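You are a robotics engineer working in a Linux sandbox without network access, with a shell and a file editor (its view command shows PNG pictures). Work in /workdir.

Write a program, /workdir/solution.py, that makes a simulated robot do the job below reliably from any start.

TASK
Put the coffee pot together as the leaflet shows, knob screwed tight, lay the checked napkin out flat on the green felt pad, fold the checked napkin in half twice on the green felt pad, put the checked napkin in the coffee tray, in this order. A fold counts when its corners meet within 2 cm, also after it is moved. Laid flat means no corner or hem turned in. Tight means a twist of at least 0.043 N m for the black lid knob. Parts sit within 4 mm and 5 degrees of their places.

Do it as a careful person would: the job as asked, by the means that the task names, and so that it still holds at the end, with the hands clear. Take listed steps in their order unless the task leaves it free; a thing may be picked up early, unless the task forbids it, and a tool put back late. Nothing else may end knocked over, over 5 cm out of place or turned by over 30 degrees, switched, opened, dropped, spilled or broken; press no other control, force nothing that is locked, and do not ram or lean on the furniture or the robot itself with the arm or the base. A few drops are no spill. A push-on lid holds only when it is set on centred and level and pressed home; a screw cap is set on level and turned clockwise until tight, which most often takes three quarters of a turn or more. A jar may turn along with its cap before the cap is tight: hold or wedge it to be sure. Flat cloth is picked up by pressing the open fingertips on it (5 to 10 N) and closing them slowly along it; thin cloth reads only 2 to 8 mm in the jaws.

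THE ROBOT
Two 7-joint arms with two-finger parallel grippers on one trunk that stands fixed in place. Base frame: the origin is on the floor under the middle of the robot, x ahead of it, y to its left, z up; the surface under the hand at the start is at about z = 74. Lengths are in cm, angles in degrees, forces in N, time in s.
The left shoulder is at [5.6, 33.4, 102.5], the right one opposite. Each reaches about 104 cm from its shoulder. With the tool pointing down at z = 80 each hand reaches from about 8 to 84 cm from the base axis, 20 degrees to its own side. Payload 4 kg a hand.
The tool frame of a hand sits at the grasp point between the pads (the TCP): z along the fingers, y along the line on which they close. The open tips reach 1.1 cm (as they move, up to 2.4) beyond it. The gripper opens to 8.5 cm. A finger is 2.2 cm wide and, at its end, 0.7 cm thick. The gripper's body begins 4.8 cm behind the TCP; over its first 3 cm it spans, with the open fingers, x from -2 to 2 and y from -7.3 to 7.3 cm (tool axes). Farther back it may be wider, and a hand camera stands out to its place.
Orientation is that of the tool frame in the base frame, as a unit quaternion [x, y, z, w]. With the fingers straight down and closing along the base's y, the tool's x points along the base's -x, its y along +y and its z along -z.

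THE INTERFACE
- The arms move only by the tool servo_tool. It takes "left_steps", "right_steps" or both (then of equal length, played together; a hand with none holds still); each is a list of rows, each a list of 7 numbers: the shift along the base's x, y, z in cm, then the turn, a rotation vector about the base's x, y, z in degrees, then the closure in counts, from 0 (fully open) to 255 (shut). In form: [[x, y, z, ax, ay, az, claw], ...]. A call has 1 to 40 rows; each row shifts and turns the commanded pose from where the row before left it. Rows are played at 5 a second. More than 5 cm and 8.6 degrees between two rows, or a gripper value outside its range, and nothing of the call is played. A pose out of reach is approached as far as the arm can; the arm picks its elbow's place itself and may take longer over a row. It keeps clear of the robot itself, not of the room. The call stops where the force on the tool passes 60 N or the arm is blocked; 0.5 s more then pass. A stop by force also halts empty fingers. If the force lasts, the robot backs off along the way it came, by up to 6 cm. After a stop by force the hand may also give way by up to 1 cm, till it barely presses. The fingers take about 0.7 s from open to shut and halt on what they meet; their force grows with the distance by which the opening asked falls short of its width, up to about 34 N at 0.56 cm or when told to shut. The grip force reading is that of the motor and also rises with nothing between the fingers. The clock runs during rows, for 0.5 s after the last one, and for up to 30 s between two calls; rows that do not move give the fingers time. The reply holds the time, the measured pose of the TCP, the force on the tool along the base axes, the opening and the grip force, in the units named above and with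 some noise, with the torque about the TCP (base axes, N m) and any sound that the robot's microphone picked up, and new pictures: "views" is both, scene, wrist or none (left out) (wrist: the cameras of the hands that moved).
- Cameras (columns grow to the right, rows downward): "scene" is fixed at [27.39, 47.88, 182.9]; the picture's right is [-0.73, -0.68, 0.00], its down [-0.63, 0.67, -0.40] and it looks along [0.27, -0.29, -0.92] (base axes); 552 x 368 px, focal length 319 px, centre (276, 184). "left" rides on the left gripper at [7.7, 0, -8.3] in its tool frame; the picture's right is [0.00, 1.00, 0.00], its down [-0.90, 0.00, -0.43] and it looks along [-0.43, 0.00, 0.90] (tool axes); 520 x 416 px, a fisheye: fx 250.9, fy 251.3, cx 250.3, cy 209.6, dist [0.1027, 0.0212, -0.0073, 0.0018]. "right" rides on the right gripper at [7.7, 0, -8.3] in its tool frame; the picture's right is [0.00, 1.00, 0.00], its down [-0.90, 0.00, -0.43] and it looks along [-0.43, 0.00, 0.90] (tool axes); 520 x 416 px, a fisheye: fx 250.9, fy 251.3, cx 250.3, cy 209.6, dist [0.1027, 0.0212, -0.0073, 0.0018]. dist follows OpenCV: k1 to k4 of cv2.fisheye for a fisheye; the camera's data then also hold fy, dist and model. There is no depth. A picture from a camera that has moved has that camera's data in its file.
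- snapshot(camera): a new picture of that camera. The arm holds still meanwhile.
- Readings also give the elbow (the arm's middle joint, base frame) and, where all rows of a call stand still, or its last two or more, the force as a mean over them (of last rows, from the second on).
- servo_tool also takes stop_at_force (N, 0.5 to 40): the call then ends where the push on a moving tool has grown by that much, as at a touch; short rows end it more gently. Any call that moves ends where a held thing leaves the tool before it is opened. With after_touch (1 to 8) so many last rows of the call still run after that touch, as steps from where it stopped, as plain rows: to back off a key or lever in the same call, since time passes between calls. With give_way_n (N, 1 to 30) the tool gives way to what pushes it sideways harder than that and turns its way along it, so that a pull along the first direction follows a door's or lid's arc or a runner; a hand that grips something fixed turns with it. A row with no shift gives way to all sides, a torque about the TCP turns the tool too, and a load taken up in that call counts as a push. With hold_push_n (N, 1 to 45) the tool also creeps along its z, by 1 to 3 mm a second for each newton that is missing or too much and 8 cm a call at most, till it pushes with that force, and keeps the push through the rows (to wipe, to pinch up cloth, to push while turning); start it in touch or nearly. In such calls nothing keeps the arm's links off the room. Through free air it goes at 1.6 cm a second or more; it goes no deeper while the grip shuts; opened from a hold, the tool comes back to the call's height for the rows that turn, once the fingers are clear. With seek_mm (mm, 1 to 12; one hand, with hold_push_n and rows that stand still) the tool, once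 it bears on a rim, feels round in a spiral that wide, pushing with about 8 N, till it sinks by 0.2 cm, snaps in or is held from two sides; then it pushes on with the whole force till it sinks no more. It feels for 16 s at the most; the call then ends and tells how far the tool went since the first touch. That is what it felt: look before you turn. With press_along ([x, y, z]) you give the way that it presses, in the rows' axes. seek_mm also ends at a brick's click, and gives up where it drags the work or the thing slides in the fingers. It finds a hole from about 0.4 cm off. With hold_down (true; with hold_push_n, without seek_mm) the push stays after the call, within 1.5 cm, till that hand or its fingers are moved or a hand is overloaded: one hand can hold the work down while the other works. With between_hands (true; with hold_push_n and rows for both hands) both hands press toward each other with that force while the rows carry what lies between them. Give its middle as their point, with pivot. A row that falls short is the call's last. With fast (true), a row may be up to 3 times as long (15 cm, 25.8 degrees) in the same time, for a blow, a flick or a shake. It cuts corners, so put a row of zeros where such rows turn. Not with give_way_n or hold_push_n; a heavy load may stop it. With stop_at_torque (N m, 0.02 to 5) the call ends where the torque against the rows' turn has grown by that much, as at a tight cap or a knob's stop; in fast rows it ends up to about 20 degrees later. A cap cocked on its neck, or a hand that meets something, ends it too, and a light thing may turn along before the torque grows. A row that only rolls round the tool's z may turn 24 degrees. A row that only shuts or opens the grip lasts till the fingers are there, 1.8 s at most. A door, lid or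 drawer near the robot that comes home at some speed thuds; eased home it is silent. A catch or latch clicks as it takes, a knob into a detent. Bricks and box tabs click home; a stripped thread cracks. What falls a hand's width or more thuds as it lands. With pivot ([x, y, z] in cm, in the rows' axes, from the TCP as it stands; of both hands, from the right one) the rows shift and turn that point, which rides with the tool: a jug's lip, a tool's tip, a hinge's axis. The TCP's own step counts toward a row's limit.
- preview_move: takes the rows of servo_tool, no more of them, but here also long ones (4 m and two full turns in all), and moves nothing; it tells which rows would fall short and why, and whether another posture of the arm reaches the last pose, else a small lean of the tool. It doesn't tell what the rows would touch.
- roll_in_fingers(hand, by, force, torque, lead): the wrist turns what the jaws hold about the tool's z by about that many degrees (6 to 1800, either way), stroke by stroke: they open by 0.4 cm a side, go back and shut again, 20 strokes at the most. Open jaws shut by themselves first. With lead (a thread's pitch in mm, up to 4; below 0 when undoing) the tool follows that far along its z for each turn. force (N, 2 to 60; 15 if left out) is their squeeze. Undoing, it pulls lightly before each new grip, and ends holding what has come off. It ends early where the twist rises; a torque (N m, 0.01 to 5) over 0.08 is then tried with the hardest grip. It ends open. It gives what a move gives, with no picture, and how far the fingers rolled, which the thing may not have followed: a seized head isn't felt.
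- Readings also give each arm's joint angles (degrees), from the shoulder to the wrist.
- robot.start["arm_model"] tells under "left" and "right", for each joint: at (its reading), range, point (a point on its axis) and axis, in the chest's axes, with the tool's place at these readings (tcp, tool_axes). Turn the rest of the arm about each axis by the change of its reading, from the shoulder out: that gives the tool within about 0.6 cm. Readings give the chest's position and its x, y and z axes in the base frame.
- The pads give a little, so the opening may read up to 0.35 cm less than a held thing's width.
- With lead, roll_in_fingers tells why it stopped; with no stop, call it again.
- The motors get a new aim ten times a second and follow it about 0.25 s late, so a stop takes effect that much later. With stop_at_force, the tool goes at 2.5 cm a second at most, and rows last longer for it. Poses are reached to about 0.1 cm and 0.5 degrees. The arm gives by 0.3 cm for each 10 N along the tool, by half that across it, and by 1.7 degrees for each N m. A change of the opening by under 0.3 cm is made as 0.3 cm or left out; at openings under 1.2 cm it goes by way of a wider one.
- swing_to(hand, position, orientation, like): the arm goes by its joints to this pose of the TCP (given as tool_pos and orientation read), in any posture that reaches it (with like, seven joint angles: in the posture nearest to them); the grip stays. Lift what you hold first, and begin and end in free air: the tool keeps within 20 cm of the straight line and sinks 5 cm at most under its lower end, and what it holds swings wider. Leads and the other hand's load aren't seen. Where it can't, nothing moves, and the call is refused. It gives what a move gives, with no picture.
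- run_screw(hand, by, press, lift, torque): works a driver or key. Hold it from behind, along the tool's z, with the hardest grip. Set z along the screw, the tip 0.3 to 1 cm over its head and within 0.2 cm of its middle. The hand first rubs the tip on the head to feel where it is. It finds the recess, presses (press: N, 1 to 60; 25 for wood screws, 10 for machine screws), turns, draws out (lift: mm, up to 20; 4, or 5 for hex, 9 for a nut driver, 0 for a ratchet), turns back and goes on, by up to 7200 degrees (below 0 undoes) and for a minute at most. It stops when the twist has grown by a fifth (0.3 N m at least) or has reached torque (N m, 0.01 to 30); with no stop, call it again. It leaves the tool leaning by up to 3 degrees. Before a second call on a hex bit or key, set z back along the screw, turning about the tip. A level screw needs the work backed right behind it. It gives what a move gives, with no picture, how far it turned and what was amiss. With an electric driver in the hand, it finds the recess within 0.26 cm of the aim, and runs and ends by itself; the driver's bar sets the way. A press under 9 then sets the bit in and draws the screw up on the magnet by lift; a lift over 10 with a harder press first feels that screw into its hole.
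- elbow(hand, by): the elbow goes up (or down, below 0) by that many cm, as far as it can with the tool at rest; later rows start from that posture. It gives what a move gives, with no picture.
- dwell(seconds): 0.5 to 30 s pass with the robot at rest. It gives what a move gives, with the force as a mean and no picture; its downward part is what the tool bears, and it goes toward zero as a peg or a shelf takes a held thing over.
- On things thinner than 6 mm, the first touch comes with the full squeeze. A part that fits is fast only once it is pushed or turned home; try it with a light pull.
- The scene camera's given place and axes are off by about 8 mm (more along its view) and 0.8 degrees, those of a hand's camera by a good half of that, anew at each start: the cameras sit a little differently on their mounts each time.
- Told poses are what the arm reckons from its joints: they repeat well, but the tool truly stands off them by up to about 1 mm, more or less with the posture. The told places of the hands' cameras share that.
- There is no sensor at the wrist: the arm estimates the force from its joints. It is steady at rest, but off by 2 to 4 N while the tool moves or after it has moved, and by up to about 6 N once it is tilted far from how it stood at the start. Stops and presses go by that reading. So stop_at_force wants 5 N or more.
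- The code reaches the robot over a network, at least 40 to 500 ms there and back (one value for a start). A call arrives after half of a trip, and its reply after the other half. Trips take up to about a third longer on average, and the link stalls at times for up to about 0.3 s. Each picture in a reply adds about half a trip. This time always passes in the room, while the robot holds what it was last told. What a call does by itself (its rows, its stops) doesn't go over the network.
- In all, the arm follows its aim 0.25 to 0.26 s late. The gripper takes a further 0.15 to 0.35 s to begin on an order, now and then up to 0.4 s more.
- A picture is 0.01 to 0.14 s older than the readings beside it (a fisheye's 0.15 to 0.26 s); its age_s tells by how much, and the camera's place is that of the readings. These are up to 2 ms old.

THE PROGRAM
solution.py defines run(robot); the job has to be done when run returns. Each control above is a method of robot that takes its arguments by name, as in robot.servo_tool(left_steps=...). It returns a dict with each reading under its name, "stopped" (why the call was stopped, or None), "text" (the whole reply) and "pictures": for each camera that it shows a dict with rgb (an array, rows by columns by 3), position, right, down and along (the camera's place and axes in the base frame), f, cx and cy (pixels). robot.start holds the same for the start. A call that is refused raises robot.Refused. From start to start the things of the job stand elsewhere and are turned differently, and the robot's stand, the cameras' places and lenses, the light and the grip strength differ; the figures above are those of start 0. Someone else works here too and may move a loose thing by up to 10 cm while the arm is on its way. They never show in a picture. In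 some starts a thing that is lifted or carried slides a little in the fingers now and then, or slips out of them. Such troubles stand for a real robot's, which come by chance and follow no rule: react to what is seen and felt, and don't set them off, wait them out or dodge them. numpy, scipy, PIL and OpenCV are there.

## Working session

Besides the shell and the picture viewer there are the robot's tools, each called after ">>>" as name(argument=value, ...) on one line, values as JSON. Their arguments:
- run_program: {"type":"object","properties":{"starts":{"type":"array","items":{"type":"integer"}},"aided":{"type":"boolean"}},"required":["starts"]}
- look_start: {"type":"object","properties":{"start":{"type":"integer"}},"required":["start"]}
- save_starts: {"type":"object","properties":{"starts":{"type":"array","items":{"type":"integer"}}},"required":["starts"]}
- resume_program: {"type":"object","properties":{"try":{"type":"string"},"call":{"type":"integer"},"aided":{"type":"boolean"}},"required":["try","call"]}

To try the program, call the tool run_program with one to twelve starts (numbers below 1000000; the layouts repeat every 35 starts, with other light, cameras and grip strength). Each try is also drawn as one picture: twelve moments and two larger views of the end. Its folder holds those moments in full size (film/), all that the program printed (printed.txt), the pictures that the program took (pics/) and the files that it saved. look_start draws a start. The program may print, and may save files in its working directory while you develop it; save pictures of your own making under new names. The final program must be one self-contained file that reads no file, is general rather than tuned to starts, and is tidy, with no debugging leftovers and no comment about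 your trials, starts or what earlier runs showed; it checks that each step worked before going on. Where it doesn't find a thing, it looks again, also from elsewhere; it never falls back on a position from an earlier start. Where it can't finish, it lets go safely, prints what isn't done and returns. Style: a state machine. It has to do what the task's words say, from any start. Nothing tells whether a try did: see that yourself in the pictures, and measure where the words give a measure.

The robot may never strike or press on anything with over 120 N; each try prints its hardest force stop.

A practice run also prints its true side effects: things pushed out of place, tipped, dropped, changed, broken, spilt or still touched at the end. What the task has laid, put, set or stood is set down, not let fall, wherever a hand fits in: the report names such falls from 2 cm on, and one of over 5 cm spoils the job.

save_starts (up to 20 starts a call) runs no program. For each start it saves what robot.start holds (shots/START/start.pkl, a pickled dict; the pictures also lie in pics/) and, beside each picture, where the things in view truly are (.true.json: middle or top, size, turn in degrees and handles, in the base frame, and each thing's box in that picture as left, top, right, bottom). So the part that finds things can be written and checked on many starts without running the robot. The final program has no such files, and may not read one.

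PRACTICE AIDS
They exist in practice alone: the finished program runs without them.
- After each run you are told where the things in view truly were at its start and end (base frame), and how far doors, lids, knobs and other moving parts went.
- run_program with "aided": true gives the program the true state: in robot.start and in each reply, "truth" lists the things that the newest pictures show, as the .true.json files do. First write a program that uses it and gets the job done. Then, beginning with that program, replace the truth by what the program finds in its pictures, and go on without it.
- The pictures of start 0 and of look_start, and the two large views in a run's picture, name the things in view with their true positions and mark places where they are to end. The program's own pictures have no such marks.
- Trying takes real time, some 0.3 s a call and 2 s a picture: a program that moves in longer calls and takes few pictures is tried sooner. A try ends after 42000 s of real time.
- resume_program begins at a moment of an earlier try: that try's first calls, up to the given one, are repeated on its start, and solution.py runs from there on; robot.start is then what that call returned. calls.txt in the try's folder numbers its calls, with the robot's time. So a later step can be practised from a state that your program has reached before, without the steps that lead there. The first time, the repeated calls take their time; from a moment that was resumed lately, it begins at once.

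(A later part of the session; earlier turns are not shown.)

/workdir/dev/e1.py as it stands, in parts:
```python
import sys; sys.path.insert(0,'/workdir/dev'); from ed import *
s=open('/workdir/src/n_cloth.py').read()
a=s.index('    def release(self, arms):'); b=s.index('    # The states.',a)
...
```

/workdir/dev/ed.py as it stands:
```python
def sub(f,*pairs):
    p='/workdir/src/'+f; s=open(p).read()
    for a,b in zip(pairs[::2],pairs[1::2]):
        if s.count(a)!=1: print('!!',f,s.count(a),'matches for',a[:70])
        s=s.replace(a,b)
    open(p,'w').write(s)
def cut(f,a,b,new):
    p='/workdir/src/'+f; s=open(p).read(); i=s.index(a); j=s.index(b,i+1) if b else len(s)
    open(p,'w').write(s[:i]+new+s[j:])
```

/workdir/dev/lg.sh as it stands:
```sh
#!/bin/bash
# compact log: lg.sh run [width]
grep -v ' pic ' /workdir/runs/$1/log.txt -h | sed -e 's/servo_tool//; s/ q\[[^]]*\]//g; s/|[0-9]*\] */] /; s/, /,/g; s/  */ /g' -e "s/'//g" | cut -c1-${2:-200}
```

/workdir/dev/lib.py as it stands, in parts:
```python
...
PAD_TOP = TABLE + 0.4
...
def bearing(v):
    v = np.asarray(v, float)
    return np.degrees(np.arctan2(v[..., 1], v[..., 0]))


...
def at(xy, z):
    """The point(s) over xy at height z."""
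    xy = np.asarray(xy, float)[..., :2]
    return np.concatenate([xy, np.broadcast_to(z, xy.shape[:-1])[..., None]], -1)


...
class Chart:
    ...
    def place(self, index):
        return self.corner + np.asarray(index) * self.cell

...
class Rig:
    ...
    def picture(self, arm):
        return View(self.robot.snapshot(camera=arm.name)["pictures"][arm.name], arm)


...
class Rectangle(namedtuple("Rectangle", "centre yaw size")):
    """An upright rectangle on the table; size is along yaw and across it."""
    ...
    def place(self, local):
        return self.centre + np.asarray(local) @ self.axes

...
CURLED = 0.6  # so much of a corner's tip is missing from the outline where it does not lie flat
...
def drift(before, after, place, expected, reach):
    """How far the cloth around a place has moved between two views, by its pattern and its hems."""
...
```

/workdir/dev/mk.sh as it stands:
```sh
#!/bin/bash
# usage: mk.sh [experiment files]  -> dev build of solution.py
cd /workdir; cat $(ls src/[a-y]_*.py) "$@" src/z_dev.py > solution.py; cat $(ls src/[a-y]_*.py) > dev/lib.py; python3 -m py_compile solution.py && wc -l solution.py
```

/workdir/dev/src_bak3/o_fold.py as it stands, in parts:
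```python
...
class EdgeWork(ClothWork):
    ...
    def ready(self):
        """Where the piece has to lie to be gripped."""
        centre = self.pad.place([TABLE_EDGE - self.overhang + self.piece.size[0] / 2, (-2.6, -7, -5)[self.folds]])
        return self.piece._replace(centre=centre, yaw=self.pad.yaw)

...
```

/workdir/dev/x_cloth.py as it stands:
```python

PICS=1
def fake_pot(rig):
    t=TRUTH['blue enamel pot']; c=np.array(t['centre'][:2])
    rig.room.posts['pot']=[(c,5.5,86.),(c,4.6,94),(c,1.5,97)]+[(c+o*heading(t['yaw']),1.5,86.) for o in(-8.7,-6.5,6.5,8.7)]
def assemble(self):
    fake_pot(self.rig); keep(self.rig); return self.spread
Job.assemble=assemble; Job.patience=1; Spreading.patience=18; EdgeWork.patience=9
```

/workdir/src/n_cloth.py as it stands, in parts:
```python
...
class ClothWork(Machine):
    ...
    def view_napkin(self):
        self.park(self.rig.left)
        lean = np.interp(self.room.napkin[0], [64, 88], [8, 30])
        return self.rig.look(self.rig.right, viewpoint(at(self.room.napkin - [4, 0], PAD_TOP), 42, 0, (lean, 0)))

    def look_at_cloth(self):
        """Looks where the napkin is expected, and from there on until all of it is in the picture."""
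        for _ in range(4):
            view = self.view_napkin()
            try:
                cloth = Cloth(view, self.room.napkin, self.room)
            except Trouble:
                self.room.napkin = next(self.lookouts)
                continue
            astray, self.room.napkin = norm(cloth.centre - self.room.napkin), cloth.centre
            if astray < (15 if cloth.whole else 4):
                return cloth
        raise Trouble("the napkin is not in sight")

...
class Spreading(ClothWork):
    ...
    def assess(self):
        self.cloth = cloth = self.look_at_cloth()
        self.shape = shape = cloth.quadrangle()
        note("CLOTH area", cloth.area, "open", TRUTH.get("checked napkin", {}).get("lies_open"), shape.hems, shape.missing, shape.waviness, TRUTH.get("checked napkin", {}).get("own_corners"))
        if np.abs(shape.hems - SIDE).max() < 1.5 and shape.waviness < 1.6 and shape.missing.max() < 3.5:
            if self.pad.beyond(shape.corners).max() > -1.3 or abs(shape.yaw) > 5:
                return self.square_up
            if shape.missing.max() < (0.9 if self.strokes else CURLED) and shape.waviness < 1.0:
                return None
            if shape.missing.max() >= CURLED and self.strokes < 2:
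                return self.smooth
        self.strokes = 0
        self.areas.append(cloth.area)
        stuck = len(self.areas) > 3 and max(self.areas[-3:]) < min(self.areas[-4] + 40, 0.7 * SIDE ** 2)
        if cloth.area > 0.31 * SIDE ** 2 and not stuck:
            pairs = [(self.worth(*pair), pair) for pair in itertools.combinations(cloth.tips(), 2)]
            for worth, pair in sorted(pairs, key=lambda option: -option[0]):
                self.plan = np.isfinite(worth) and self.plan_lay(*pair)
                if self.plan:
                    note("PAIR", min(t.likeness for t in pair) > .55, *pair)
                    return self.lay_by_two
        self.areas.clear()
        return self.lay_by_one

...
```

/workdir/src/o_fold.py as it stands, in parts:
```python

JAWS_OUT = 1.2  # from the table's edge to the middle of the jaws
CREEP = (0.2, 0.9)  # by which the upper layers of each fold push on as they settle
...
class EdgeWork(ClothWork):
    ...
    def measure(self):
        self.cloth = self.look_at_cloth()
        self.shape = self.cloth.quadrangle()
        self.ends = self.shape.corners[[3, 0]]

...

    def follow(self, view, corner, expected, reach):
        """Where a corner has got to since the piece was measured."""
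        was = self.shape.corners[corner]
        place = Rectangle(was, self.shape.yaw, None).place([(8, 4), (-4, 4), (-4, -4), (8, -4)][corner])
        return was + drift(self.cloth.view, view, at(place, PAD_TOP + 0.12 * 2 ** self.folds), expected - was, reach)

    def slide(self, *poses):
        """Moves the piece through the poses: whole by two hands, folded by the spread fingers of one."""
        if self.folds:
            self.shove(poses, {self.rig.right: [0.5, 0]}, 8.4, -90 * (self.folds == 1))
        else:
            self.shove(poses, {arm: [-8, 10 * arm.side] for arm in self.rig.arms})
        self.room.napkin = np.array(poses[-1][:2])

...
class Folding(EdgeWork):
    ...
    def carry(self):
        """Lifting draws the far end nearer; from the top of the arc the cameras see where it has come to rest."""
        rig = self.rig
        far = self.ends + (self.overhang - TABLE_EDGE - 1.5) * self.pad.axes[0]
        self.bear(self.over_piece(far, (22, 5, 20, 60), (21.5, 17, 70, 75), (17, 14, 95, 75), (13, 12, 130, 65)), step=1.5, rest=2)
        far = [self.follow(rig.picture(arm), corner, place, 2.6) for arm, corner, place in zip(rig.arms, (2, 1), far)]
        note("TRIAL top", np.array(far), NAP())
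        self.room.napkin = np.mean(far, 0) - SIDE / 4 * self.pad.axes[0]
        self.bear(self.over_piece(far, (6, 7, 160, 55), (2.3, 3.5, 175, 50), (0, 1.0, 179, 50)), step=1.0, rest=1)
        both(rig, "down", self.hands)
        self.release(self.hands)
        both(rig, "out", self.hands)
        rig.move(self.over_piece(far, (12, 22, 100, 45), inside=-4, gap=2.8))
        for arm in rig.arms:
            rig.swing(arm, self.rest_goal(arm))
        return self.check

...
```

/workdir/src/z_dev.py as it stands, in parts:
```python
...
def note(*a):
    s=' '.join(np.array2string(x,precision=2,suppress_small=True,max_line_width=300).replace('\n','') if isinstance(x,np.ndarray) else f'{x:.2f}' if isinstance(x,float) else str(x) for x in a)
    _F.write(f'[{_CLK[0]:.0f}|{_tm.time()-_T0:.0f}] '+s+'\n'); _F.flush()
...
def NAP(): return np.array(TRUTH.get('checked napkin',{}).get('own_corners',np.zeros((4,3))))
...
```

View /workdir/dev/o.png

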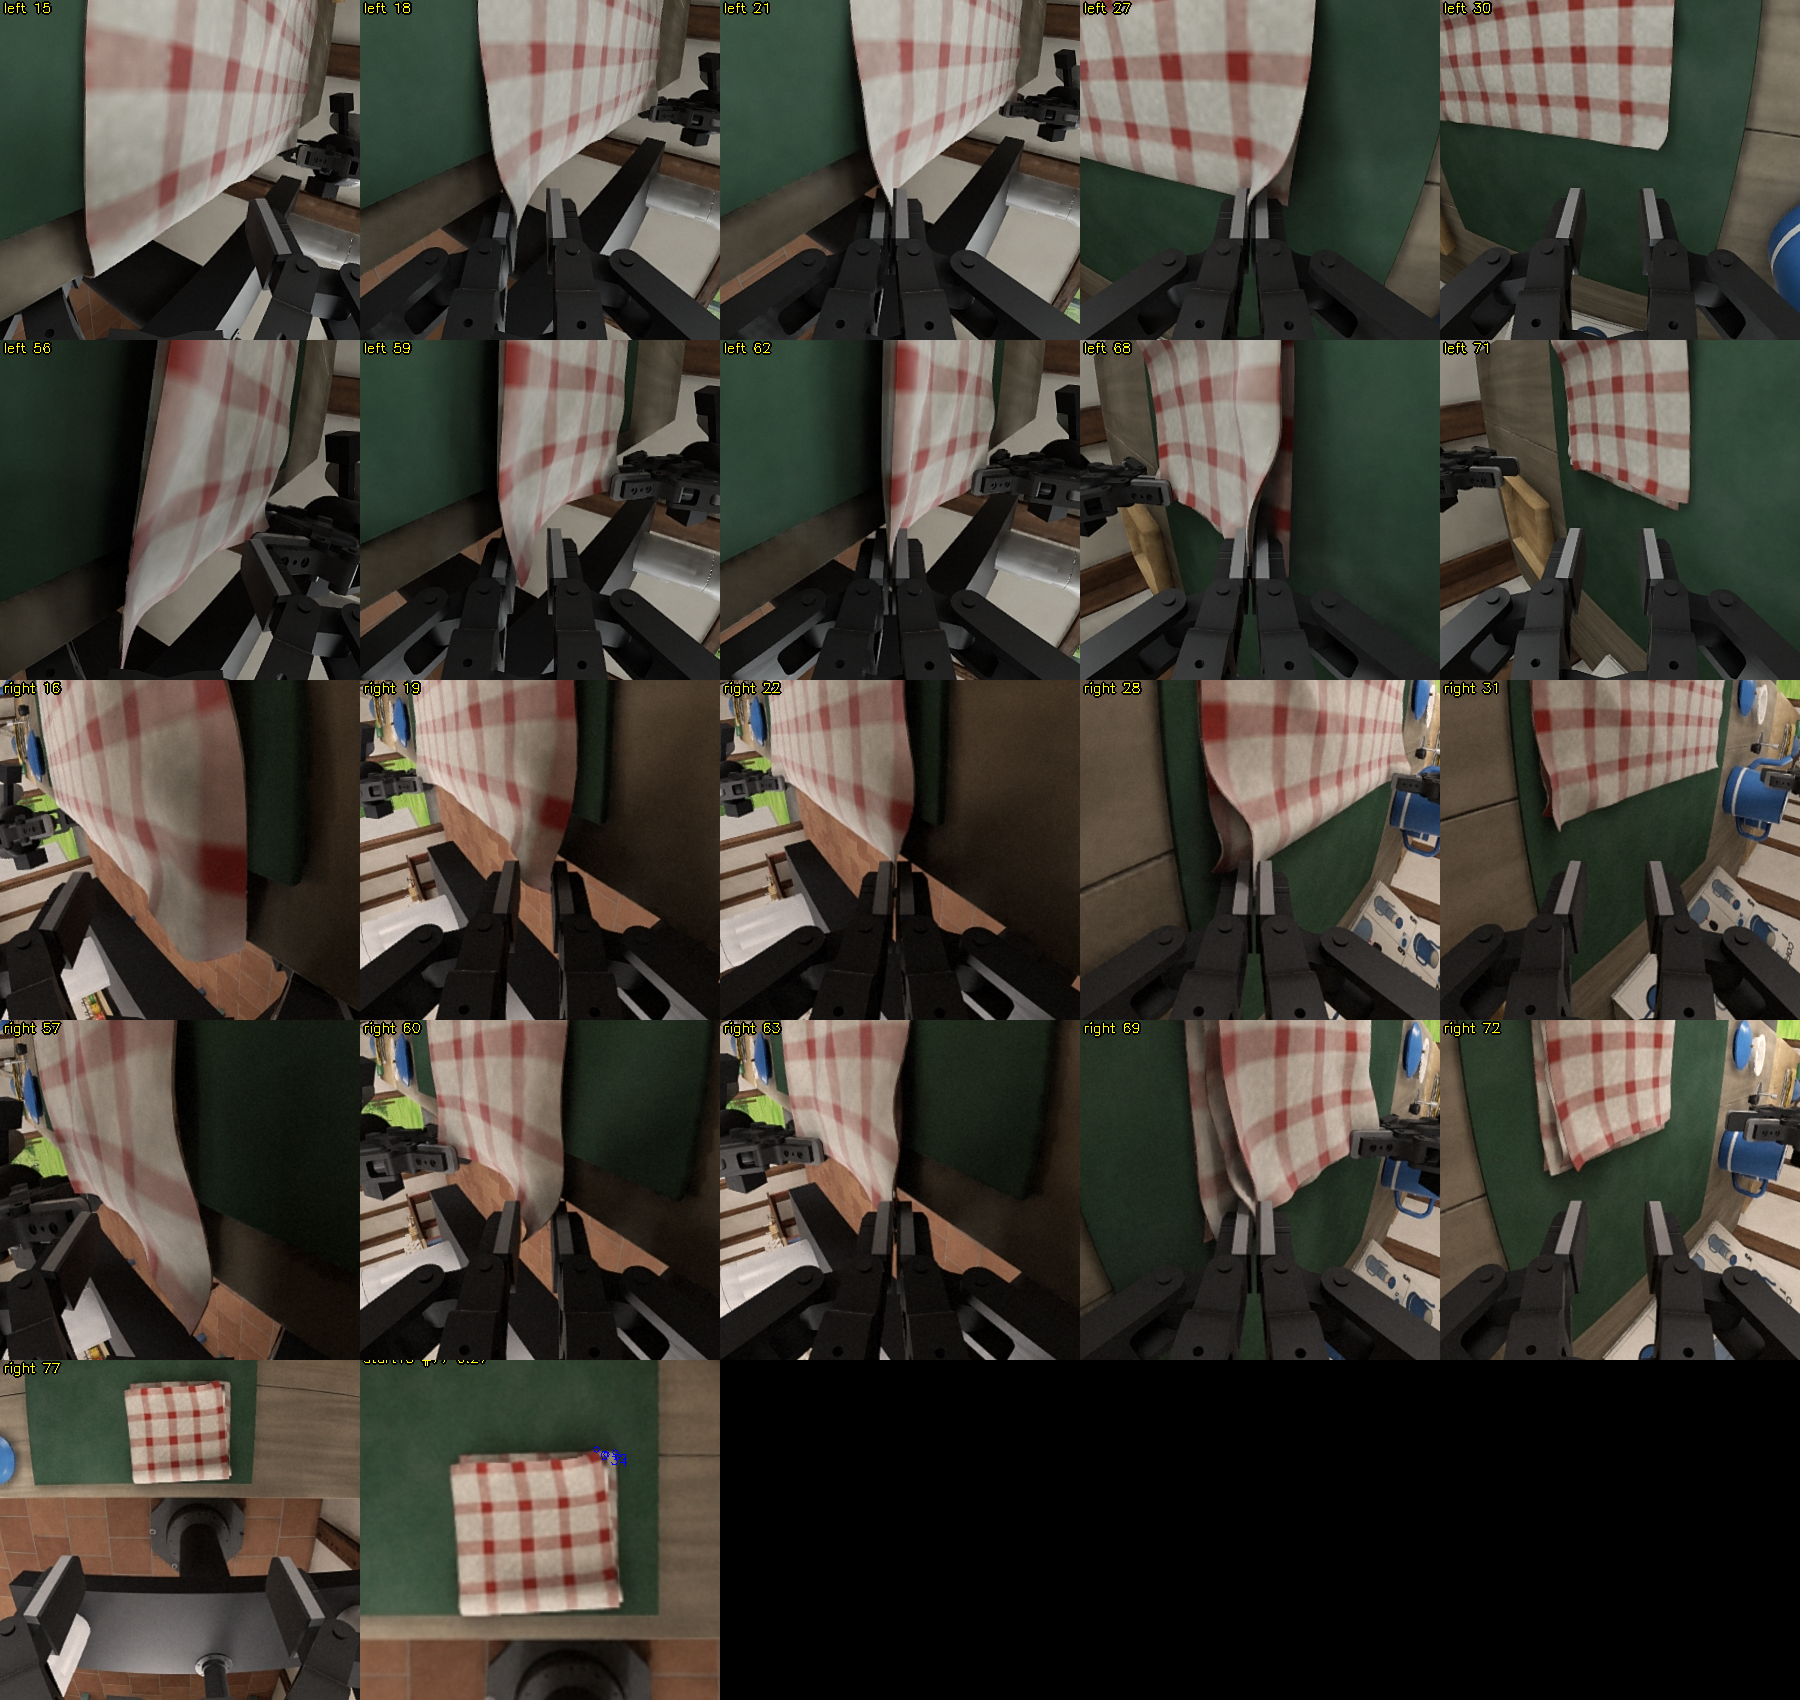

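```bash
cd /workdir; dev/lg.sh 066_start16 200 | grep -E '\] (CLOTH|STATE (smooth|square|lay))' | cut -c1-170 | head -40; for r in runs/066_*; do echo $r; grep -h 'CLOTH area' $r/log.txt | tail -1 | cut -c1-200; done
```

```text
[59] CLOTH area 256.37 open 0.26 [25.33 14.78 21.01 13.84] [6.63 1.57 0.7 0.95] 7.18 [[43.1,-16.3,74.1],[40.8,-23.6,75.4],[60.7,-28.3,74.1],[53.3,-19.2,75.9]]
[59] STATE lay_by_one 1
[85] CLOTH area 324.79 open 0.32 [17.1 32.08 5.21 34.32] [3.88 8.02 0.12 0.15] 5.74 [[53.4,21.7,76.7],[55.2,4.0,74.5],[50.7,-11.0,75.1],[56.3,-5.2,75.7]]
[85] STATE lay_by_two 1
[136] CLOTH area 509.11 open 0.51 [29.36 29. 33.53 31.06] [ 2.75 19.93 4.38 0.12] 15.13 [[77.6,21.1,74.5],[52.4,4.2,74.5],[69.4,-18.9,74.1],[58.5,1.3,74.9]]
[136] STATE lay_by_two 2
[189] CLOTH area 876.74 open 0.85 [25.55 30.49 31.13 30.26] [0.96 0.49 1.23 0.39] 1.45 [[43.8,14.2,74.5],[73.3,16.7,75.5],[69.9,-11.4,76.5],[50.0,-14.9,75.3]]
[189] STATE lay_by_two 3
[235] CLOTH area 900.27 open 0.88 [27.61 31.06 28.08 30.49] [0.35 1.5 0.47 0.24] 0.61 [[70.5,17.3,77.5],[43.5,16.1,74.5],[46.7,-14.0,74.9],[71.9,-8.2,76.7]]
[235] STATE lay_by_two 4
[284] CLOTH area 995.06 open 0.97 [30.46 30.97 30.97 31.47] [1.6 1.05 1.86 0.79] 0.48 [[42.4,19.1,74.5],[71.9,17.3,75.5],[73.0,-10.3,75.9],[45.2,-9.9,75.4]]
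[284] STATE smooth 1
[326] CLOTH area 1005.62 open 0.98 [30.73 31.16 31.31 31.78] [1.59 1.16 0.67 0.78] 0.53 [[40.9,17.3,74.5],[71.6,17.2,76.2],[71.9,-12.7,74.7],[42.8,-12.2,75.4]]
[326] STATE square_up 1
[344] CLOTH area 1001.90 open 0.97 [30.33 31.1 31.4 31.77] [1.39 1.1 0.65 0.81] 0.37 [[41.0,18.5,74.5],[71.8,17.9,76.2],[71.5,-12.0,74.7],[42.8,-11.0,75.9]]
[344] STATE smooth 2
[387] CLOTH area 1010.88 open 0.99 [30.72 31.35 31.15 31.87] [1.62 0.58 0.51 0.68] 0.50 [[40.7,18.2,74.5],[71.4,17.7,76.2],[72.0,-12.5,74.6],[42.2,-11.3,75.4]]
[387] STATE square_up 2
[404] CLOTH area 1007.50 open 1.00 [30.54 31.37 31.43 31.65] [1.3 0.69 0.6 0.77] 0.31 [[41.2,18.9,74.5],[71.9,17.9,76.2],[71.9,-12.3,74.6],[42.7,-10.6,76.1]]
[404] STATE lay_by_two 5
[450] CLOTH area 995.08 open 0.98 [30.96 30.95 31. 31.19] [0.56 2.22 0.79 0.27] 0.28 [[73.5,19.7,75.5],[42.7,18.9,74.5],[44.2,-11.9,75.1],[73.2,-8.9,75.0]]
[450] STATE smooth 3
[478] CLOTH area 1010.09 open 1.00 [31.47 31.42 30.75 31.26] [0.65 1.54 0.3 0.25] 0.31 [[77.0,17.5,75.1],[45.7,16.4,74.5],[47.2,-14.7,74.8],[77.5,-12.4,74.7]]
[478] STATE square_up 3
[496] CLOTH area 1006.81 open 1.00 [31.12 31.33 31.03 31.41] [0.53 1.47 0.32 0.47] 0.41 [[73.0,18.8,75.1],[41.6,18.8,74.5],[42.0,-12.0,75.0],[72.0,-11.0,74.6]]
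[496] STATE smooth 4
[507] CLOTH area 1009.91 open 1.00 [31.64 31.18 31.08 31.16] [0.7 1.62 0.34 0.28] 0.41 [[76.1,15.9,75.1],[44.7,16.2,74.5],[44.9,-15.0,74.7],[75.3,-14.1,74.4]]
[507] STATE square_up 4
[525] CLOTH area 1006.65 open 0.99 [30.94 31.42 31.23 31.46] [0.59 1.5 0.46 0.44] 0.35 [[72.7,18.7,75.1],[41.3,18.5,74.5],[41.9,-12.3,75.0],[71.7,-11.3,74.5]]
[525] STATE lay_by_two 6
[571] CLOTH area 1001.90 open 0.98 [31.28 30.98 31.1 31.77] [1.09 0.33 1.21 0.43] 0.54 [[42.3,20.2,74.5],[72.4,18.8,75.5],[73.3,-10.3,76.1],[44.0,-10.1,76.0]]
[571] STATE smooth 5
[598] CLOTH area 1008.99 open 0.98 [31.53 31. 31.16 31.9 ] [1.14 0.36 0.64 0.47] 0.52 [[42.3,20.2,74.5],[73.3,19.6,75.8],[73.3,-10.3,76.1],[43.8,-10.2,76.0]]
[598] STATE smooth 6
[626] CLOTH area 1008.88 open 0.98 [31.51 30.95 31.25 31.82] [1.04 0.31 0.58 0.45] 0.54 [[42.3,20.2,74.5],[73.3,19.6,75.8],[73.3,-10.3,76.1],[43.8,-10.2,76.0]]
[626] STATE lay_by_two 7
runs/066_start10
[194|382] CLOTH area 1021.52 open 0.98 [31.02 31.55 31.19 31.11] [0.05 0.8  0.15 0.61] 0.40 [[77.8, 24.0, 75.6], [47.0, 23.7, 74.5], [46.8, -7.2, 74.5], [77.2, -5.8, 76.2]]
runs/066_start11
[234|350] CLOTH area 1020.26 open 0.98 [31.37 31.57 31.16 31.32] [0.67 0.71 0.54 0.06] 0.43 [[72.7, -21.3, 74.5], [41.9, -21.3, 74.5], [41.8, 9.9, 74.5], [73.0, 9.3, 75.2]]
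runs/066_start12
[355|697] CLOTH area 1016.53 open 0.98 [31.37 31.42 31.61 31.45] [0.26 0.66 0.73 0.07] 0.49 [[42.9, -12.1, 74.5], [42.7, 19.1, 75.4], [73.4, 20.2, 74.6], [74.0, -10.5, 75.1]]
runs/066_start13
[348|727] CLOTH area 1010.88 open 0.98 [31.08 30.99 31.24 31.66] [0.76 0.55 0.58 0.67] 0.54 [[71.7, -2.3, 74.5], [72.6, 28.5, 74.5], [41.2, 28.6, 74.5], [41.4, -1.9, 74.5]]
runs/066_start14
[264|492] CLOTH area 1022.08 open 0.98 [31.55 31.59 31.16 31.21] [0.48 0.27 0.87 0.59] 0.25 [[74.7, 8.7, 74.8], [44.2, 11.0, 74.5], [41.7, -19.7, 74.5], [72.4, -21.2, 76.1]]
runs/066_start15
[333|681] CLOTH area 1001.14 open 0.98 [31.37 31.12 30.94 30.71] [0.46 0.56 0.46 0.39] 0.31 [[43.3, -10.8, 74.5], [74.0, -11.2, 76.2], [74.5, 18.8, 75.5], [43.9, 19.6, 74.5]]
runs/066_start16
[626|1150] CLOTH area 1008.88 open 0.98 [31.51 30.95 31.25 31.82] [1.04 0.31 0.58 0.45] 0.54 [[42.3, 20.2, 74.5], [73.3, 19.6, 75.8], [73.3, -10.3, 76.1], [43.8, -10.2, 76.0]]
runs/066_start17
[376|745] CLOTH area 1029.78 open 1.00 [31.2  31.93 31.38 31.68] [0.83 0.59 0.73 0.69] 0.34 [[42.9, -10.5, 74.5], [73.7, -10.8, 74.7], [74.2, 20.0, 74.5], [43.0, 20.1, 74.5]]
runs/066_start18
[446|864] CLOTH area 1020.01 open 0.98 [31.46 31.42 31.07 31.5 ] [0.56 0.63 0.72 0.38] 0.44 [[42.5, 29.9, 74.5], [43.2, -0.8, 74.5], [73.2, 0.2, 76.4], [73.2, 29.8, 75.8]]
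runs/066_start19
[356|656] CLOTH area 1019.20 open 0.99 [31.62 31.53 31.16 31.61] [0.83 0.75 0.46 0.15] 0.40 [[41.4, 24.3, 74.5], [72.4, 23.9, 75.5], [72.3, -5.9, 75.4], [41.9, -6.4, 75.2]]
runs/066_start8
[447|902] CLOTH area 1018.37 open 1.00 [31.45 31.2  31.22 31.41] [0.61 0.44 0.6  0.23] 0.48 [[42.6, -21.4, 74.9], [42.1, 9.1, 74.9], [73.0, 9.4, 75.2], [73.2, -20.8, 75.8]]
runs/066_start9
[429|914] CLOTH area 1024.27 open 0.98 [32.14 31.57 31.37 31.03] [0.58 0.6  0.41 0.18] 0.54 [[41.6, 21.2, 74.5], [41.8, -9.5, 74.5], [73.2, -9.5, 74.5], [73.0, 21.0, 75.4]]
```

```bash
cd /workdir; cat > /tmp/e.py <<'E'
import sys; sys.path.insert(0,'/workdir/dev'); from ed import *
f='/workdir/src/o_fold.py'
cut(f,'    def follow(','    def slide(','''    def follow(self, views, end, expected, reach):
        """Where the two corners of one end have got to since the piece was measured, by the pattern near them."""
        corners = self.shape.corners[end]
        marks = Rectangle(corners, self.shape.yaw, None).place(np.array([(8, 4), (-4, 4), (-4, -4), (8, -4)])[end])
        moved = marks + [drift(self.cloth.view, view, at(mark, PAD_TOP + 0.12 * 2 ** self.folds), shift, reach)
                         for view, mark, shift in zip(views, marks, expected - corners)]
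        return Rectangle(moved, bearing(moved[0] - moved[1]) - bearing(marks[0] - marks[1]), None).place(corners - marks)

''')
sub(f,'''            view = self.view_napkin()
            self.ends = np.array([self.follow(view, corner, ready.corners[corner], 1.9) for corner in (3, 0)])
            note("astray", self.ends - ready.corners[[3, 0]], self.ends, NAP())
            if (np.abs(self.ends - ready.corners[[3, 0]]) <''','''            self.ends = self.follow([self.view_napkin()] * 2, NEAR, ready.corners[NEAR], 1.9)
            note("astray", self.ends - ready.corners[NEAR], self.ends, NAP())
            if (np.abs(self.ends - ready.corners[NEAR]) <''',
'self.ends = self.shape.corners[[3, 0]]','self.ends = self.shape.corners[NEAR]',
'far = [self.follow(rig.picture(arm), corner, place, 2.6) for arm, corner, place in zip(rig.arms, (2, 1), far)]','far = self.follow([rig.picture(arm) for arm in rig.arms], FAR, far, 2.6)',
'JAWS_OUT = 1.2','NEAR, FAR = [3, 0], [2, 1]  # the left and right corners of a Quadrangle\'s ends\nJAWS_OUT = 1.2')
f='/workdir/src/n_cloth.py'
sub(f,'(0.9 if self.strokes else CURLED)','(0.8 + 0.1 * self.visits["smooth"] if self.strokes else CURLED)')
E
cat dev/ed.py; python3 /tmp/e.py; dev/mk.sh dev/x_cloth.py
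```

```text
def sub(f,*pairs):
    p='/workdir/src/'+f; s=open(p).read()
    for a,b in zip(pairs[::2],pairs[1::2]):
        if s.count(a)!=1: print('!!',f,s.count(a),'matches for',a[:70])
        s=s.replace(a,b)
    open(p,'w').write(s)
def cut(f,a,b,new):
    p='/workdir/src/'+f; s=open(p).read(); i=s.index(a); j=s.index(b,i+1) if b else len(s)
    open(p,'w').write(s[:i]+new+s[j:])
1943 solution.py
Traceback (most recent call last):
  File "/tmp/e.py", line 3, in <module>
    cut(f,'    def follow(','    def slide(','''    def follow(self, views, end, expected, reach):
    ~~~^^^^^^^^^^^^^^^^^^^^^^^^^^^^^^^^^^^^^^^^^^^^^^^^^^^^^^^^^^^^^^^^^^^^^^^^^^^^^^^^^^^^^^^^^^^
            """Where the two corners of one end have got to since the piece was measured, by the pattern near them."""
            ^^^^^^^^^^^^^^^^^^^^^^^^^^^^^^^^^^^^^^^^^^^^^^^^^^^^^^^^^^^^^^^^^^^^^^^^^^^^^^^^^^^^^^^^^^^^^^^^^^^^^^^^^^
    ...<5 lines>...
    
    
    ''')
    ^^^^
  File "/workdir/dev/ed.py", line 8, in cut
    p='/workdir/src/'+f; s=open(p).read(); i=s.index(a); j=s.index(b,i+1) if b else len(s)
                           ~~~~^^^
FileNotFoundError: [Errno 2] No such file or directory: '/workdir/src//workdir/src/o_fold.py'
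```

```bash
cd /workdir; sed -i "s#/workdir/src/##" /tmp/e.py; python3 /tmp/e.py; dev/mk.sh dev/x_cloth.py
```

```text
1945 solution.py
```

>>> run_program(starts=[0,1,2,3,4,5,6,7,44,45,47,50], aided=true)

```text
start 0: the program ran to its end; ended at 644 s after 243 calls; force stops 0; side effects: none; picture: runs/074_start0/film.png
truly, at the start (base frame, cm): blue enamel pot middle [68.5, 41.0, 80.0], turned 4.0 degrees; filter chamber middle [67.9, 66.3, 78.0], turned -10.0 degrees; coffee tamper middle [57.4, 54.8, 76.7], turned -101.0 degrees; water sieve middle [46.2, 59.4, 74.9], turned 87.0 degrees; enamel lid middle [40.1, 39.5, 75.5], turned -43.0 degrees; black lid knob middle [46.9, 68.3, 75.1], turned 116.0 degrees; checked napkin middle [49.2, -12.9, 75.8], its own corners [[43.3, -4.1, 74.1], [40.6, -12.7, 74.6], [50.3, -15.0, 79.6], [51.6, -5.1, 74.1]], 20% lying open; green felt pad top [58.0, 15.3, 74.4], turned -90.0 degrees; coffee tray top [84.9, -15.4, 74.5], turned -112.0 degrees
truly, at the end (base frame, cm): blue enamel pot middle [68.5, 41.0, 80.0], turned 4.0 degrees; filter chamber middle [67.9, 66.3, 78.0], turned -10.0 degrees; coffee tamper middle [57.4, 54.8, 76.7], turned -101.0 degrees; water sieve middle [46.2, 59.4, 74.9], turned 87.0 degrees; enamel lid middle [40.1, 39.5, 75.5], turned -43.0 degrees; black lid knob middle [46.9, 68.3, 75.1], turned 116.0 degrees; checked napkin middle [85.7, -16.4, 75.0], its own corners [[86.2, -23.5, 77.6], [92.1, -23.9, 77.6], [92.1, -23.9, 77.4], [85.3, -23.7, 78.0]], 25% lying open; green felt pad top [58.0, 15.3, 74.4], turned -90.0 degrees; coffee tray top [84.9, -15.4, 74.5], turned -112.0 degrees
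lay_by_two: the fingers do not hold the cloth
lay_by_two: the fingers do not hold the cloth

start 1: the program ran to its end; ended at 552 s after 212 calls; force stops 0; side effects: none; picture: runs/074_start1/film.png
truly, at the start (base frame, cm): blue enamel pot middle [65.6, 41.9, 80.0], turned -3.0 degrees; filter chamber middle [72.8, 59.4, 78.0], turned 3.0 degrees; coffee tamper middle [58.7, 53.6, 76.7], turned -78.0 degrees; water sieve middle [44.7, 63.5, 74.9], turned 30.0 degrees; enamel lid middle [44.8, 42.1, 75.5], turned -172.0 degrees; black lid knob middle [55.6, 72.8, 75.1], turned -65.0 degrees; checked napkin middle [49.9, -21.1, 75.7], its own corners [[43.6, -12.6, 74.4], [40.6, -18.7, 75.1], [61.1, -23.3, 74.1], [53.5, -15.2, 74.1]], 23% lying open; green felt pad top [58.0, 15.3, 74.4], turned -90.0 degrees; coffee tray top [83.2, -15.6, 74.5], turned -86.0 degrees
truly, at the end (base frame, cm): blue enamel pot middle [65.6, 41.9, 80.0], turned -3.0 degrees; filter chamber middle [72.8, 59.4, 78.0], turned 3.0 degrees; coffee tamper middle [58.7, 53.6, 76.7], turned -78.0 degrees; water sieve middle [44.7, 63.5, 74.9], turned 30.0 degrees; enamel lid middle [44.8, 42.1, 75.5], turned -172.0 degrees; black lid knob middle [55.6, 72.8, 75.1], turned -65.0 degrees; checked napkin middle [86.0, -16.2, 75.0], its own corners [[93.3, -21.3, 77.7], [92.2, -21.8, 77.7], [93.7, -21.0, 77.9], [93.8, -21.2, 78.2]], 25% lying open; green felt pad top [58.0, 15.3, 74.4], turned -90.0 degrees; coffee tray top [83.2, -15.6, 74.5], turned -86.0 degrees
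lay_by_two: the fingers do not hold the cloth

start 2: the program ran to its end; ended at 733 s after 253 calls; force stops 0; side effects: none; picture: runs/074_start2/film.png
truly, at the start (base frame, cm): blue enamel pot middle [73.8, 36.0, 80.0], turned 4.0 degrees; filter chamber middle [73.4, 59.9, 78.0], turned 114.0 degrees; coffee tamper middle [58.1, 40.0, 76.7], turned -81.0 degrees; water sieve middle [55.2, 61.4, 74.9], turned -57.0 degrees; enamel lid middle [46.5, 34.7, 75.5], turned 156.0 degrees; black lid knob middle [70.5, 48.4, 75.1], turned -158.0 degrees; checked napkin middle [56.4, -25.2, 75.9], its own corners [[50.4, -14.8, 74.1], [46.7, -23.6, 74.9], [62.7, -26.1, 75.9], [57.3, -21.1, 74.4]], 20% lying open; green felt pad top [63.0, 10.3, 74.4], turned -90.0 degrees; coffee tray top [82.4, -24.2, 74.5], turned -65.0 degrees; coffee tray middle [82.4, -24.2, 75.5], turned -65.0 degrees
truly, at the end (base frame, cm): blue enamel pot middle [75.8, 36.9, 80.0], turned 20.0 degrees; filter chamber middle [73.4, 59.9, 78.0], turned 114.0 degrees; coffee tamper middle [58.1, 40.0, 76.7], turned -81.0 degrees; water sieve middle [55.2, 61.4, 74.9], turned -57.0 degrees; enamel lid middle [46.5, 34.7, 75.5], turned 156.0 degrees; black lid knob middle [70.5, 48.4, 75.1], turned -158.0 degrees; checked napkin middle [85.2, -23.7, 75.0], its own corners [[93.4, -26.8, 76.5], [93.8, -25.4, 76.8], [94.0, -26.7, 76.6], [94.0, -26.6, 76.9]], 25% lying open; green felt pad top [63.0, 10.3, 74.4], turned -90.0 degrees; coffee tray top [82.4, -24.2, 74.5], turned -65.0 degrees
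assess: no clear way for the left hand

start 3: the program ran to its end; ended at 597 s after 214 calls; force stops 0; side effects: none; picture: runs/074_start3/film.png
truly, at the start (base frame, cm): blue enamel pot middle [65.5, 25.6, 80.0], turned 5.0 degrees; filter chamber middle [74.2, 49.6, 78.0], turned -169.0 degrees; coffee tamper middle [51.0, 38.2, 76.7], turned -113.0 degrees; water sieve middle [55.7, 50.9, 74.9], turned -74.0 degrees; enamel lid middle [47.4, 23.9, 75.5], turned 102.0 degrees; black lid knob middle [43.2, 39.4, 75.1], turned 148.0 degrees; checked napkin middle [47.8, -29.4, 75.9], its own corners [[45.2, -19.9, 74.1], [38.5, -26.3, 74.2], [52.6, -30.5, 77.5], [50.9, -24.6, 74.7]], 19% lying open; green felt pad top [58.0, 0.3, 74.4], turned -90.0 degrees; coffee tray top [77.7, -37.0, 74.5], turned -113.0 degrees; coffee tray middle [77.7, -37.0, 75.5], turned -113.0 degrees
truly, at the end (base frame, cm): blue enamel pot middle [66.7, 26.4, 80.0], turned 14.0 degrees; filter chamber middle [74.2, 49.6, 78.0], turned -169.0 degrees; coffee tamper middle [51.0, 38.2, 76.7], turned -113.0 degrees; water sieve middle [55.7, 50.9, 74.9], turned -74.0 degrees; enamel lid middle [47.4, 23.9, 75.5], turned 102.0 degrees; black lid knob middle [43.2, 39.4, 75.1], turned 148.0 degrees; checked napkin middle [77.9, -38.8, 74.8], its own corners [[84.5, -47.1, 74.6], [84.3, -47.1, 75.3], [83.0, -46.9, 75.0], [83.0, -46.9, 75.1]], 26% lying open; green felt pad top [58.0, 0.3, 74.4], turned -90.0 degrees; coffee tray top [78.0, -37.8, 74.5], turned -113.0 degrees; coffee tray middle [78.0, -37.8, 75.5], turned -113.0 degrees
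lay_by_two: the fingers do not hold the cloth

start 4: the program ran to its end; ended at 561 s after 206 calls; force stops 0; side effects: none; picture: runs/074_start4/film.png
truly, at the start (base frame, cm): blue enamel pot middle [62.9, 25.7, 80.0], turned 3.0 degrees; filter chamber middle [74.4, 39.5, 78.0], turned -179.0 degrees; coffee tamper middle [64.3, 53.5, 76.7], turned -34.0 degrees; water sieve middle [44.0, 41.1, 74.9], turned 82.0 degrees; enamel lid middle [44.2, 28.9, 75.5], turned -4.0 degrees; black lid knob middle [60.3, 38.9, 75.1], turned -51.0 degrees; checked napkin middle [48.8, -38.3, 75.7], its own corners [[39.8, -28.1, 77.2], [38.9, -34.6, 75.0], [57.0, -41.7, 74.1], [51.0, -33.8, 74.7]], 25% lying open; green felt pad top [58.0, 0.3, 74.4], turned -90.0 degrees; coffee tray top [80.2, -31.1, 74.5], turned -54.0 degrees
truly, at the end (base frame, cm): blue enamel pot middle [62.9, 25.7, 80.0], turned 3.0 degrees; filter chamber middle [74.4, 39.5, 78.0], turned -179.0 degrees; coffee tamper middle [64.3, 53.5, 76.7], turned -34.0 degrees; water sieve middle [44.0, 41.1, 74.9], turned 82.0 degrees; enamel lid middle [44.2, 28.9, 75.5], turned -4.0 degrees; black lid knob middle [60.3, 38.9, 75.1], turned -51.0 degrees; checked napkin middle [83.0, -30.1, 75.1], its own corners [[92.3, -31.1, 76.8], [92.2, -30.9, 78.2], [91.6, -31.8, 76.9], [91.3, -31.4, 77.0]], 24% lying open; green felt pad top [58.0, 0.3, 74.4], turned -90.0 degrees; coffee tray top [80.2, -31.1, 74.5], turned -54.0 degrees

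start 5: the program ran to its end; ended at 413 s after 170 calls; force stops 0; side effects: none; picture: runs/074_start5/film.png
truly, at the start (base frame, cm): blue enamel pot middle [67.5, 29.8, 80.0], turned 24.0 degrees; filter chamber middle [75.0, 46.5, 78.0], turned 94.0 degrees; coffee tamper middle [61.5, 45.4, 76.7], turned 124.0 degrees; water sieve middle [51.8, 60.1, 74.9], turned -166.0 degrees; enamel lid middle [47.2, 35.0, 75.5], turned -18.0 degrees; black lid knob middle [51.9, 47.5, 75.1], turned -37.0 degrees; checked napkin middle [56.9, -21.4, 75.5], its own corners [[49.5, -11.1, 74.5], [47.5, -18.6, 75.4], [66.1, -27.6, 74.1], [58.1, -14.6, 75.8]], 24% lying open; green felt pad top [63.0, 5.3, 74.4], turned -90.0 degrees; coffee tray top [89.7, -28.6, 74.5], turned -68.0 degrees
truly, at the end (base frame, cm): blue enamel pot middle [67.5, 29.8, 80.0], turned 24.0 degrees; filter chamber middle [75.0, 46.5, 78.0], turned 94.0 degrees; coffee tamper middle [61.5, 45.4, 76.7], turned 124.0 degrees; water sieve middle [51.8, 60.1, 74.9], turned -166.0 degrees; enamel lid middle [47.2, 35.0, 75.5], turned -18.0 degrees; black lid knob middle [51.9, 47.5, 75.1], turned -37.0 degrees; checked napkin middle [92.9, -28.0, 75.0], its own corners [[101.5, -31.1, 77.5], [100.9, -31.1, 76.5], [101.4, -31.1, 77.9], [101.4, -31.3, 77.3]], 25% lying open; green felt pad top [63.0, 5.3, 74.4], turned -90.0 degrees; coffee tray top [89.7, -28.6, 74.5], turned -68.0 degrees

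start 6: the program ran to its end; ended at 514 s after 206 calls; force stops 0; side effects: none; picture: runs/074_start6/film.png
truly, at the start (base frame, cm): blue enamel pot middle [65.7, 30.9, 80.0], turned -23.0 degrees; filter chamber middle [64.2, 56.2, 78.0], turned -9.0 degrees; coffee tamper middle [59.9, 45.7, 76.7], turned 90.0 degrees; water sieve middle [45.4, 42.1, 74.9], turned -94.0 degrees; enamel lid middle [45.1, 28.4, 75.5], turned -84.0 degrees; black lid knob middle [46.5, 54.9, 75.1], turned 83.0 degrees; checked napkin middle [48.2, -25.6, 76.1], its own corners [[44.6, -15.5, 74.1], [42.4, -24.4, 76.1], [49.9, -27.5, 78.4], [50.7, -18.9, 75.2]], 19% lying open; green felt pad top [58.0, 5.3, 74.4], turned -90.0 degrees; coffee tray top [82.0, -27.7, 74.5], turned -59.0 degrees
truly, at the end (base frame, cm): blue enamel pot middle [65.7, 30.9, 80.0], turned -23.0 degrees; filter chamber middle [64.2, 56.2, 78.0], turned -9.0 degrees; coffee tamper middle [59.9, 45.7, 76.7], turned 90.0 degrees; water sieve middle [45.4, 42.1, 74.9], turned -94.0 degrees; enamel lid middle [45.1, 28.4, 75.5], turned -84.0 degrees; black lid knob middle [46.5, 54.9, 75.1], turned 83.0 degrees; checked napkin middle [56.7, 3.2, 74.7], its own corners [[48.8, -3.9, 75.0], [48.6, -3.8, 75.0], [50.2, -4.1, 74.8], [51.0, -4.1, 74.9]], 26% lying open; green felt pad top [58.0, 5.3, 74.4], turned -90.0 degrees; coffee tray top [82.0, -27.7, 74.5], turned -59.0 degrees
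lay_by_two: the fingers do not hold the cloth
the napkin does not lie as it should after 2 folds
Not done: laying the napkin out flat; folding the napkin twice; putting the napkin in the tray.

start 7: the program ran to its end; ended at 430 s after 155 calls; force stops 0; side effects: none; picture: runs/074_start7/film.png
truly, at the start (base frame, cm): blue enamel pot middle [68.4, 40.0, 80.0], turned -3.0 degrees; filter chamber middle [67.9, 52.7, 78.0], turned -81.0 degrees; coffee tamper middle [50.1, 54.6, 76.7], turned 36.0 degrees; water sieve middle [50.0, 67.5, 74.9], turned 104.0 degrees; enamel lid middle [46.3, 39.4, 75.5], turned -94.0 degrees; black lid knob middle [62.7, 63.2, 75.1], turned 28.0 degrees; checked napkin middle [48.9, -18.4, 76.1], its own corners [[41.9, -8.6, 74.1], [40.3, -19.7, 74.1], [50.7, -18.5, 80.0], [50.6, -11.0, 74.1]], 20% lying open; green felt pad top [58.0, 15.3, 74.4], turned -90.0 degrees; coffee tray top [75.4, -18.1, 74.5], turned -87.0 degrees
truly, at the end (base frame, cm): blue enamel pot middle [68.4, 40.0, 80.0], turned -3.0 degrees; filter chamber middle [67.9, 52.7, 78.0], turned -81.0 degrees; coffee tamper middle [50.1, 54.6, 76.7], turned 36.0 degrees; water sieve middle [50.0, 67.5, 74.9], turned 104.0 degrees; enamel lid middle [46.3, 39.4, 75.5], turned -94.0 degrees; black lid knob middle [62.7, 63.2, 75.1], turned 28.0 degrees; checked napkin middle [54.4, 14.1, 74.6], its own corners [[38.6, -0.6, 74.5], [41.8, 28.6, 75.7], [68.3, 29.4, 75.5], [68.6, 0.2, 76.1]], 90% lying open; green felt pad top [58.0, 15.3, 74.4], turned -90.0 degrees; coffee tray top [75.4, -18.1, 74.5], turned -87.0 degrees
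lay_by_two: the move fell short
the napkin does not lie as it should after 0 folds
Not done: laying the napkin out flat; folding the napkin twice; putting the napkin in the tray.

start 44: the program ran to its end; ended at 543 s after 228 calls; force stops 0; side effects: none; picture: runs/074_start44/film.png
truly, at the start (base frame, cm): blue enamel pot middle [65.2, 29.8, 80.0], turned 15.0 degrees; filter chamber middle [67.0, 51.6, 78.0], turned 1.0 degrees; coffee tamper middle [55.9, 44.4, 76.7], turned -82.0 degrees; water sieve middle [53.6, 57.3, 74.9], turned 31.0 degrees; enamel lid middle [43.4, 31.3, 75.5], turned -128.0 degrees; black lid knob middle [47.9, 42.5, 75.1], turned -133.0 degrees; checked napkin middle [49.0, -24.4, 76.2], its own corners [[44.4, -15.5, 74.1], [39.8, -23.6, 75.0], [56.9, -28.3, 74.5], [50.9, -19.0, 74.2]], 18% lying open; green felt pad top [58.0, 5.3, 74.4], turned -90.0 degrees; coffee tray top [76.8, -27.1, 74.5], turned -92.0 degrees
truly, at the end (base frame, cm): blue enamel pot middle [65.2, 29.8, 80.0], turned 15.0 degrees; filter chamber middle [67.0, 51.6, 78.0], turned 1.0 degrees; coffee tamper middle [55.9, 44.4, 76.7], turned -82.0 degrees; water sieve middle [53.6, 57.3, 74.9], turned 31.0 degrees; enamel lid middle [43.4, 31.3, 75.5], turned -128.0 degrees; black lid knob middle [47.9, 42.5, 75.1], turned -133.0 degrees; checked napkin middle [78.3, -27.1, 74.8], its own corners [[85.8, -33.6, 74.8], [85.2, -34.0, 74.9], [86.0, -34.1, 74.6], [86.0, -34.4, 74.7]], 26% lying open; green felt pad top [58.0, 5.3, 74.4], turned -90.0 degrees; coffee tray top [76.8, -27.1, 74.5], turned -92.0 degrees; coffee tray middle [76.8, -27.1, 75.5], turned -92.0 degrees
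lay_by_one: the fingers do not hold the cloth
recover: no clear way for the right hand

start 45: the program ran to its end; ended at 452 s after 183 calls; force stops 0; side effects: none; picture: runs/074_start45/film.png
truly, at the start (base frame, cm): blue enamel pot middle [69.4, 38.9, 80.0], turned -15.0 degrees; filter chamber middle [72.1, 59.3, 78.0], turned -70.0 degrees; coffee tamper middle [57.6, 63.0, 76.7], turned -3.0 degrees; water sieve middle [50.7, 48.4, 74.9], turned -80.0 degrees; enamel lid middle [48.2, 33.3, 75.5], turned -44.0 degrees; black lid knob middle [46.2, 62.5, 75.1], turned -40.0 degrees; checked napkin middle [56.6, -26.0, 75.5], its own corners [[48.7, -13.9, 74.1], [46.5, -22.2, 74.7], [63.4, -32.3, 74.1], [62.2, -20.2, 74.4]], 31% lying open; green felt pad top [63.0, 10.3, 74.4], turned -90.0 degrees; coffee tray top [82.4, -24.0, 74.5], turned -72.0 degrees
truly, at the end (base frame, cm): blue enamel pot middle [69.4, 38.9, 80.0], turned -15.0 degrees; filter chamber middle [72.1, 59.3, 78.0], turned -70.0 degrees; coffee tamper middle [57.6, 63.0, 76.7], turned -3.0 degrees; water sieve middle [50.7, 48.4, 74.9], turned -80.0 degrees; enamel lid middle [48.2, 33.3, 75.5], turned -44.0 degrees; black lid knob middle [46.2, 62.5, 75.1], turned -40.0 degrees; checked napkin middle [85.2, -24.3, 75.0], its own corners [[93.9, -26.6, 77.5], [94.1, -26.5, 78.0], [93.7, -27.5, 77.0], [93.3, -27.4, 76.9]], 25% lying open; green felt pad top [63.0, 10.3, 74.4], turned -90.0 degrees; coffee tray top [82.4, -24.0, 74.5], turned -72.0 degrees

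start 47: the program ran to its end; ended at 583 s after 203 calls; force stops 0; side effects: none; picture: runs/074_start47/film.png
truly, at the start (base frame, cm): blue enamel pot middle [67.4, 30.2, 80.0], turned 17.0 degrees; filter chamber middle [75.6, 51.2, 78.0], turned -141.0 degrees; coffee tamper middle [59.3, 46.1, 76.7], turned -99.0 degrees; water sieve middle [44.9, 54.4, 74.9], turned 83.0 degrees; enamel lid middle [42.7, 31.5, 75.5], turned -109.0 degrees; black lid knob middle [63.1, 57.4, 75.1], turned 155.0 degrees; checked napkin middle [49.5, -29.6, 75.7], its own corners [[39.5, -21.4, 74.1], [39.2, -28.6, 74.8], [57.7, -30.1, 74.1], [49.8, -23.4, 74.6]], 23% lying open; green felt pad top [58.0, 5.3, 74.4], turned -90.0 degrees; coffee tray top [85.5, -26.0, 74.5], turned -93.0 degrees
truly, at the end (base frame, cm): blue enamel pot middle [67.4, 30.2, 80.0], turned 17.0 degrees; filter chamber middle [75.6, 51.2, 78.0], turned -141.0 degrees; coffee tamper middle [59.3, 46.1, 76.7], turned -99.0 degrees; water sieve middle [44.9, 54.4, 74.9], turned 83.0 degrees; enamel lid middle [42.7, 31.5, 75.5], turned -109.0 degrees; black lid knob middle [63.1, 57.4, 75.1], turned 155.0 degrees; checked napkin middle [86.3, -26.5, 74.8], its own corners [[93.6, -32.3, 75.3], [94.8, -33.2, 75.4], [94.8, -32.6, 75.2], [93.2, -32.2, 75.4]], 26% lying open; green felt pad top [58.0, 5.3, 74.4], turned -90.0 degrees; coffee tray top [85.5, -26.0, 74.5], turned -93.0 degrees
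lay_by_two: the fingers do not hold the cloth

start 50: the program ran to its end; ended at 635 s after 244 calls; force stops 0; side effects: none; picture: runs/074_start50/film.png
truly, at the start (base frame, cm): blue enamel pot middle [66.5, 32.0, 80.0], turned 174.0 degrees; filter chamber middle [69.5, 45.6, 78.0], turned -89.0 degrees; coffee tamper middle [42.1, 45.3, 76.7], turned -6.0 degrees; water sieve middle [56.1, 52.1, 74.9], turned 142.0 degrees; enamel lid middle [44.5, 28.3, 75.5], turned -124.0 degrees; black lid knob middle [74.5, 57.0, 75.1], turned -22.0 degrees; checked napkin middle [48.4, -28.6, 75.8], its own corners [[40.6, -19.2, 74.1], [37.6, -28.3, 74.1], [56.3, -29.8, 74.1], [48.0, -24.2, 75.7]], 26% lying open; green felt pad top [58.0, 5.3, 74.4], turned -90.0 degrees; coffee tray top [89.0, -19.6, 74.5], turned -99.0 degrees
truly, at the end (base frame, cm): blue enamel pot middle [66.5, 32.0, 80.0], turned 174.0 degrees; filter chamber middle [69.5, 45.6, 78.0], turned -89.0 degrees; coffee tamper middle [42.1, 45.3, 76.7], turned -6.0 degrees; water sieve middle [56.1, 52.1, 74.9], turned 142.0 degrees; enamel lid middle [44.5, 28.3, 75.5], turned -124.0 degrees; black lid knob middle [74.5, 57.0, 75.1], turned -22.0 degrees; checked napkin middle [89.2, -20.7, 75.2], its own corners [[89.0, -26.7, 75.4], [88.5, -26.0, 75.1], [89.5, -25.4, 75.4], [88.7, -27.0, 75.4]], 20% lying open; green felt pad top [58.0, 5.3, 74.4], turned -90.0 degrees; coffee tray top [89.0, -19.6, 74.5], turned -99.0 degrees
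lay_by_two: the fingers do not hold the cloth
lay_by_two: the fingers do not hold the cloth
```

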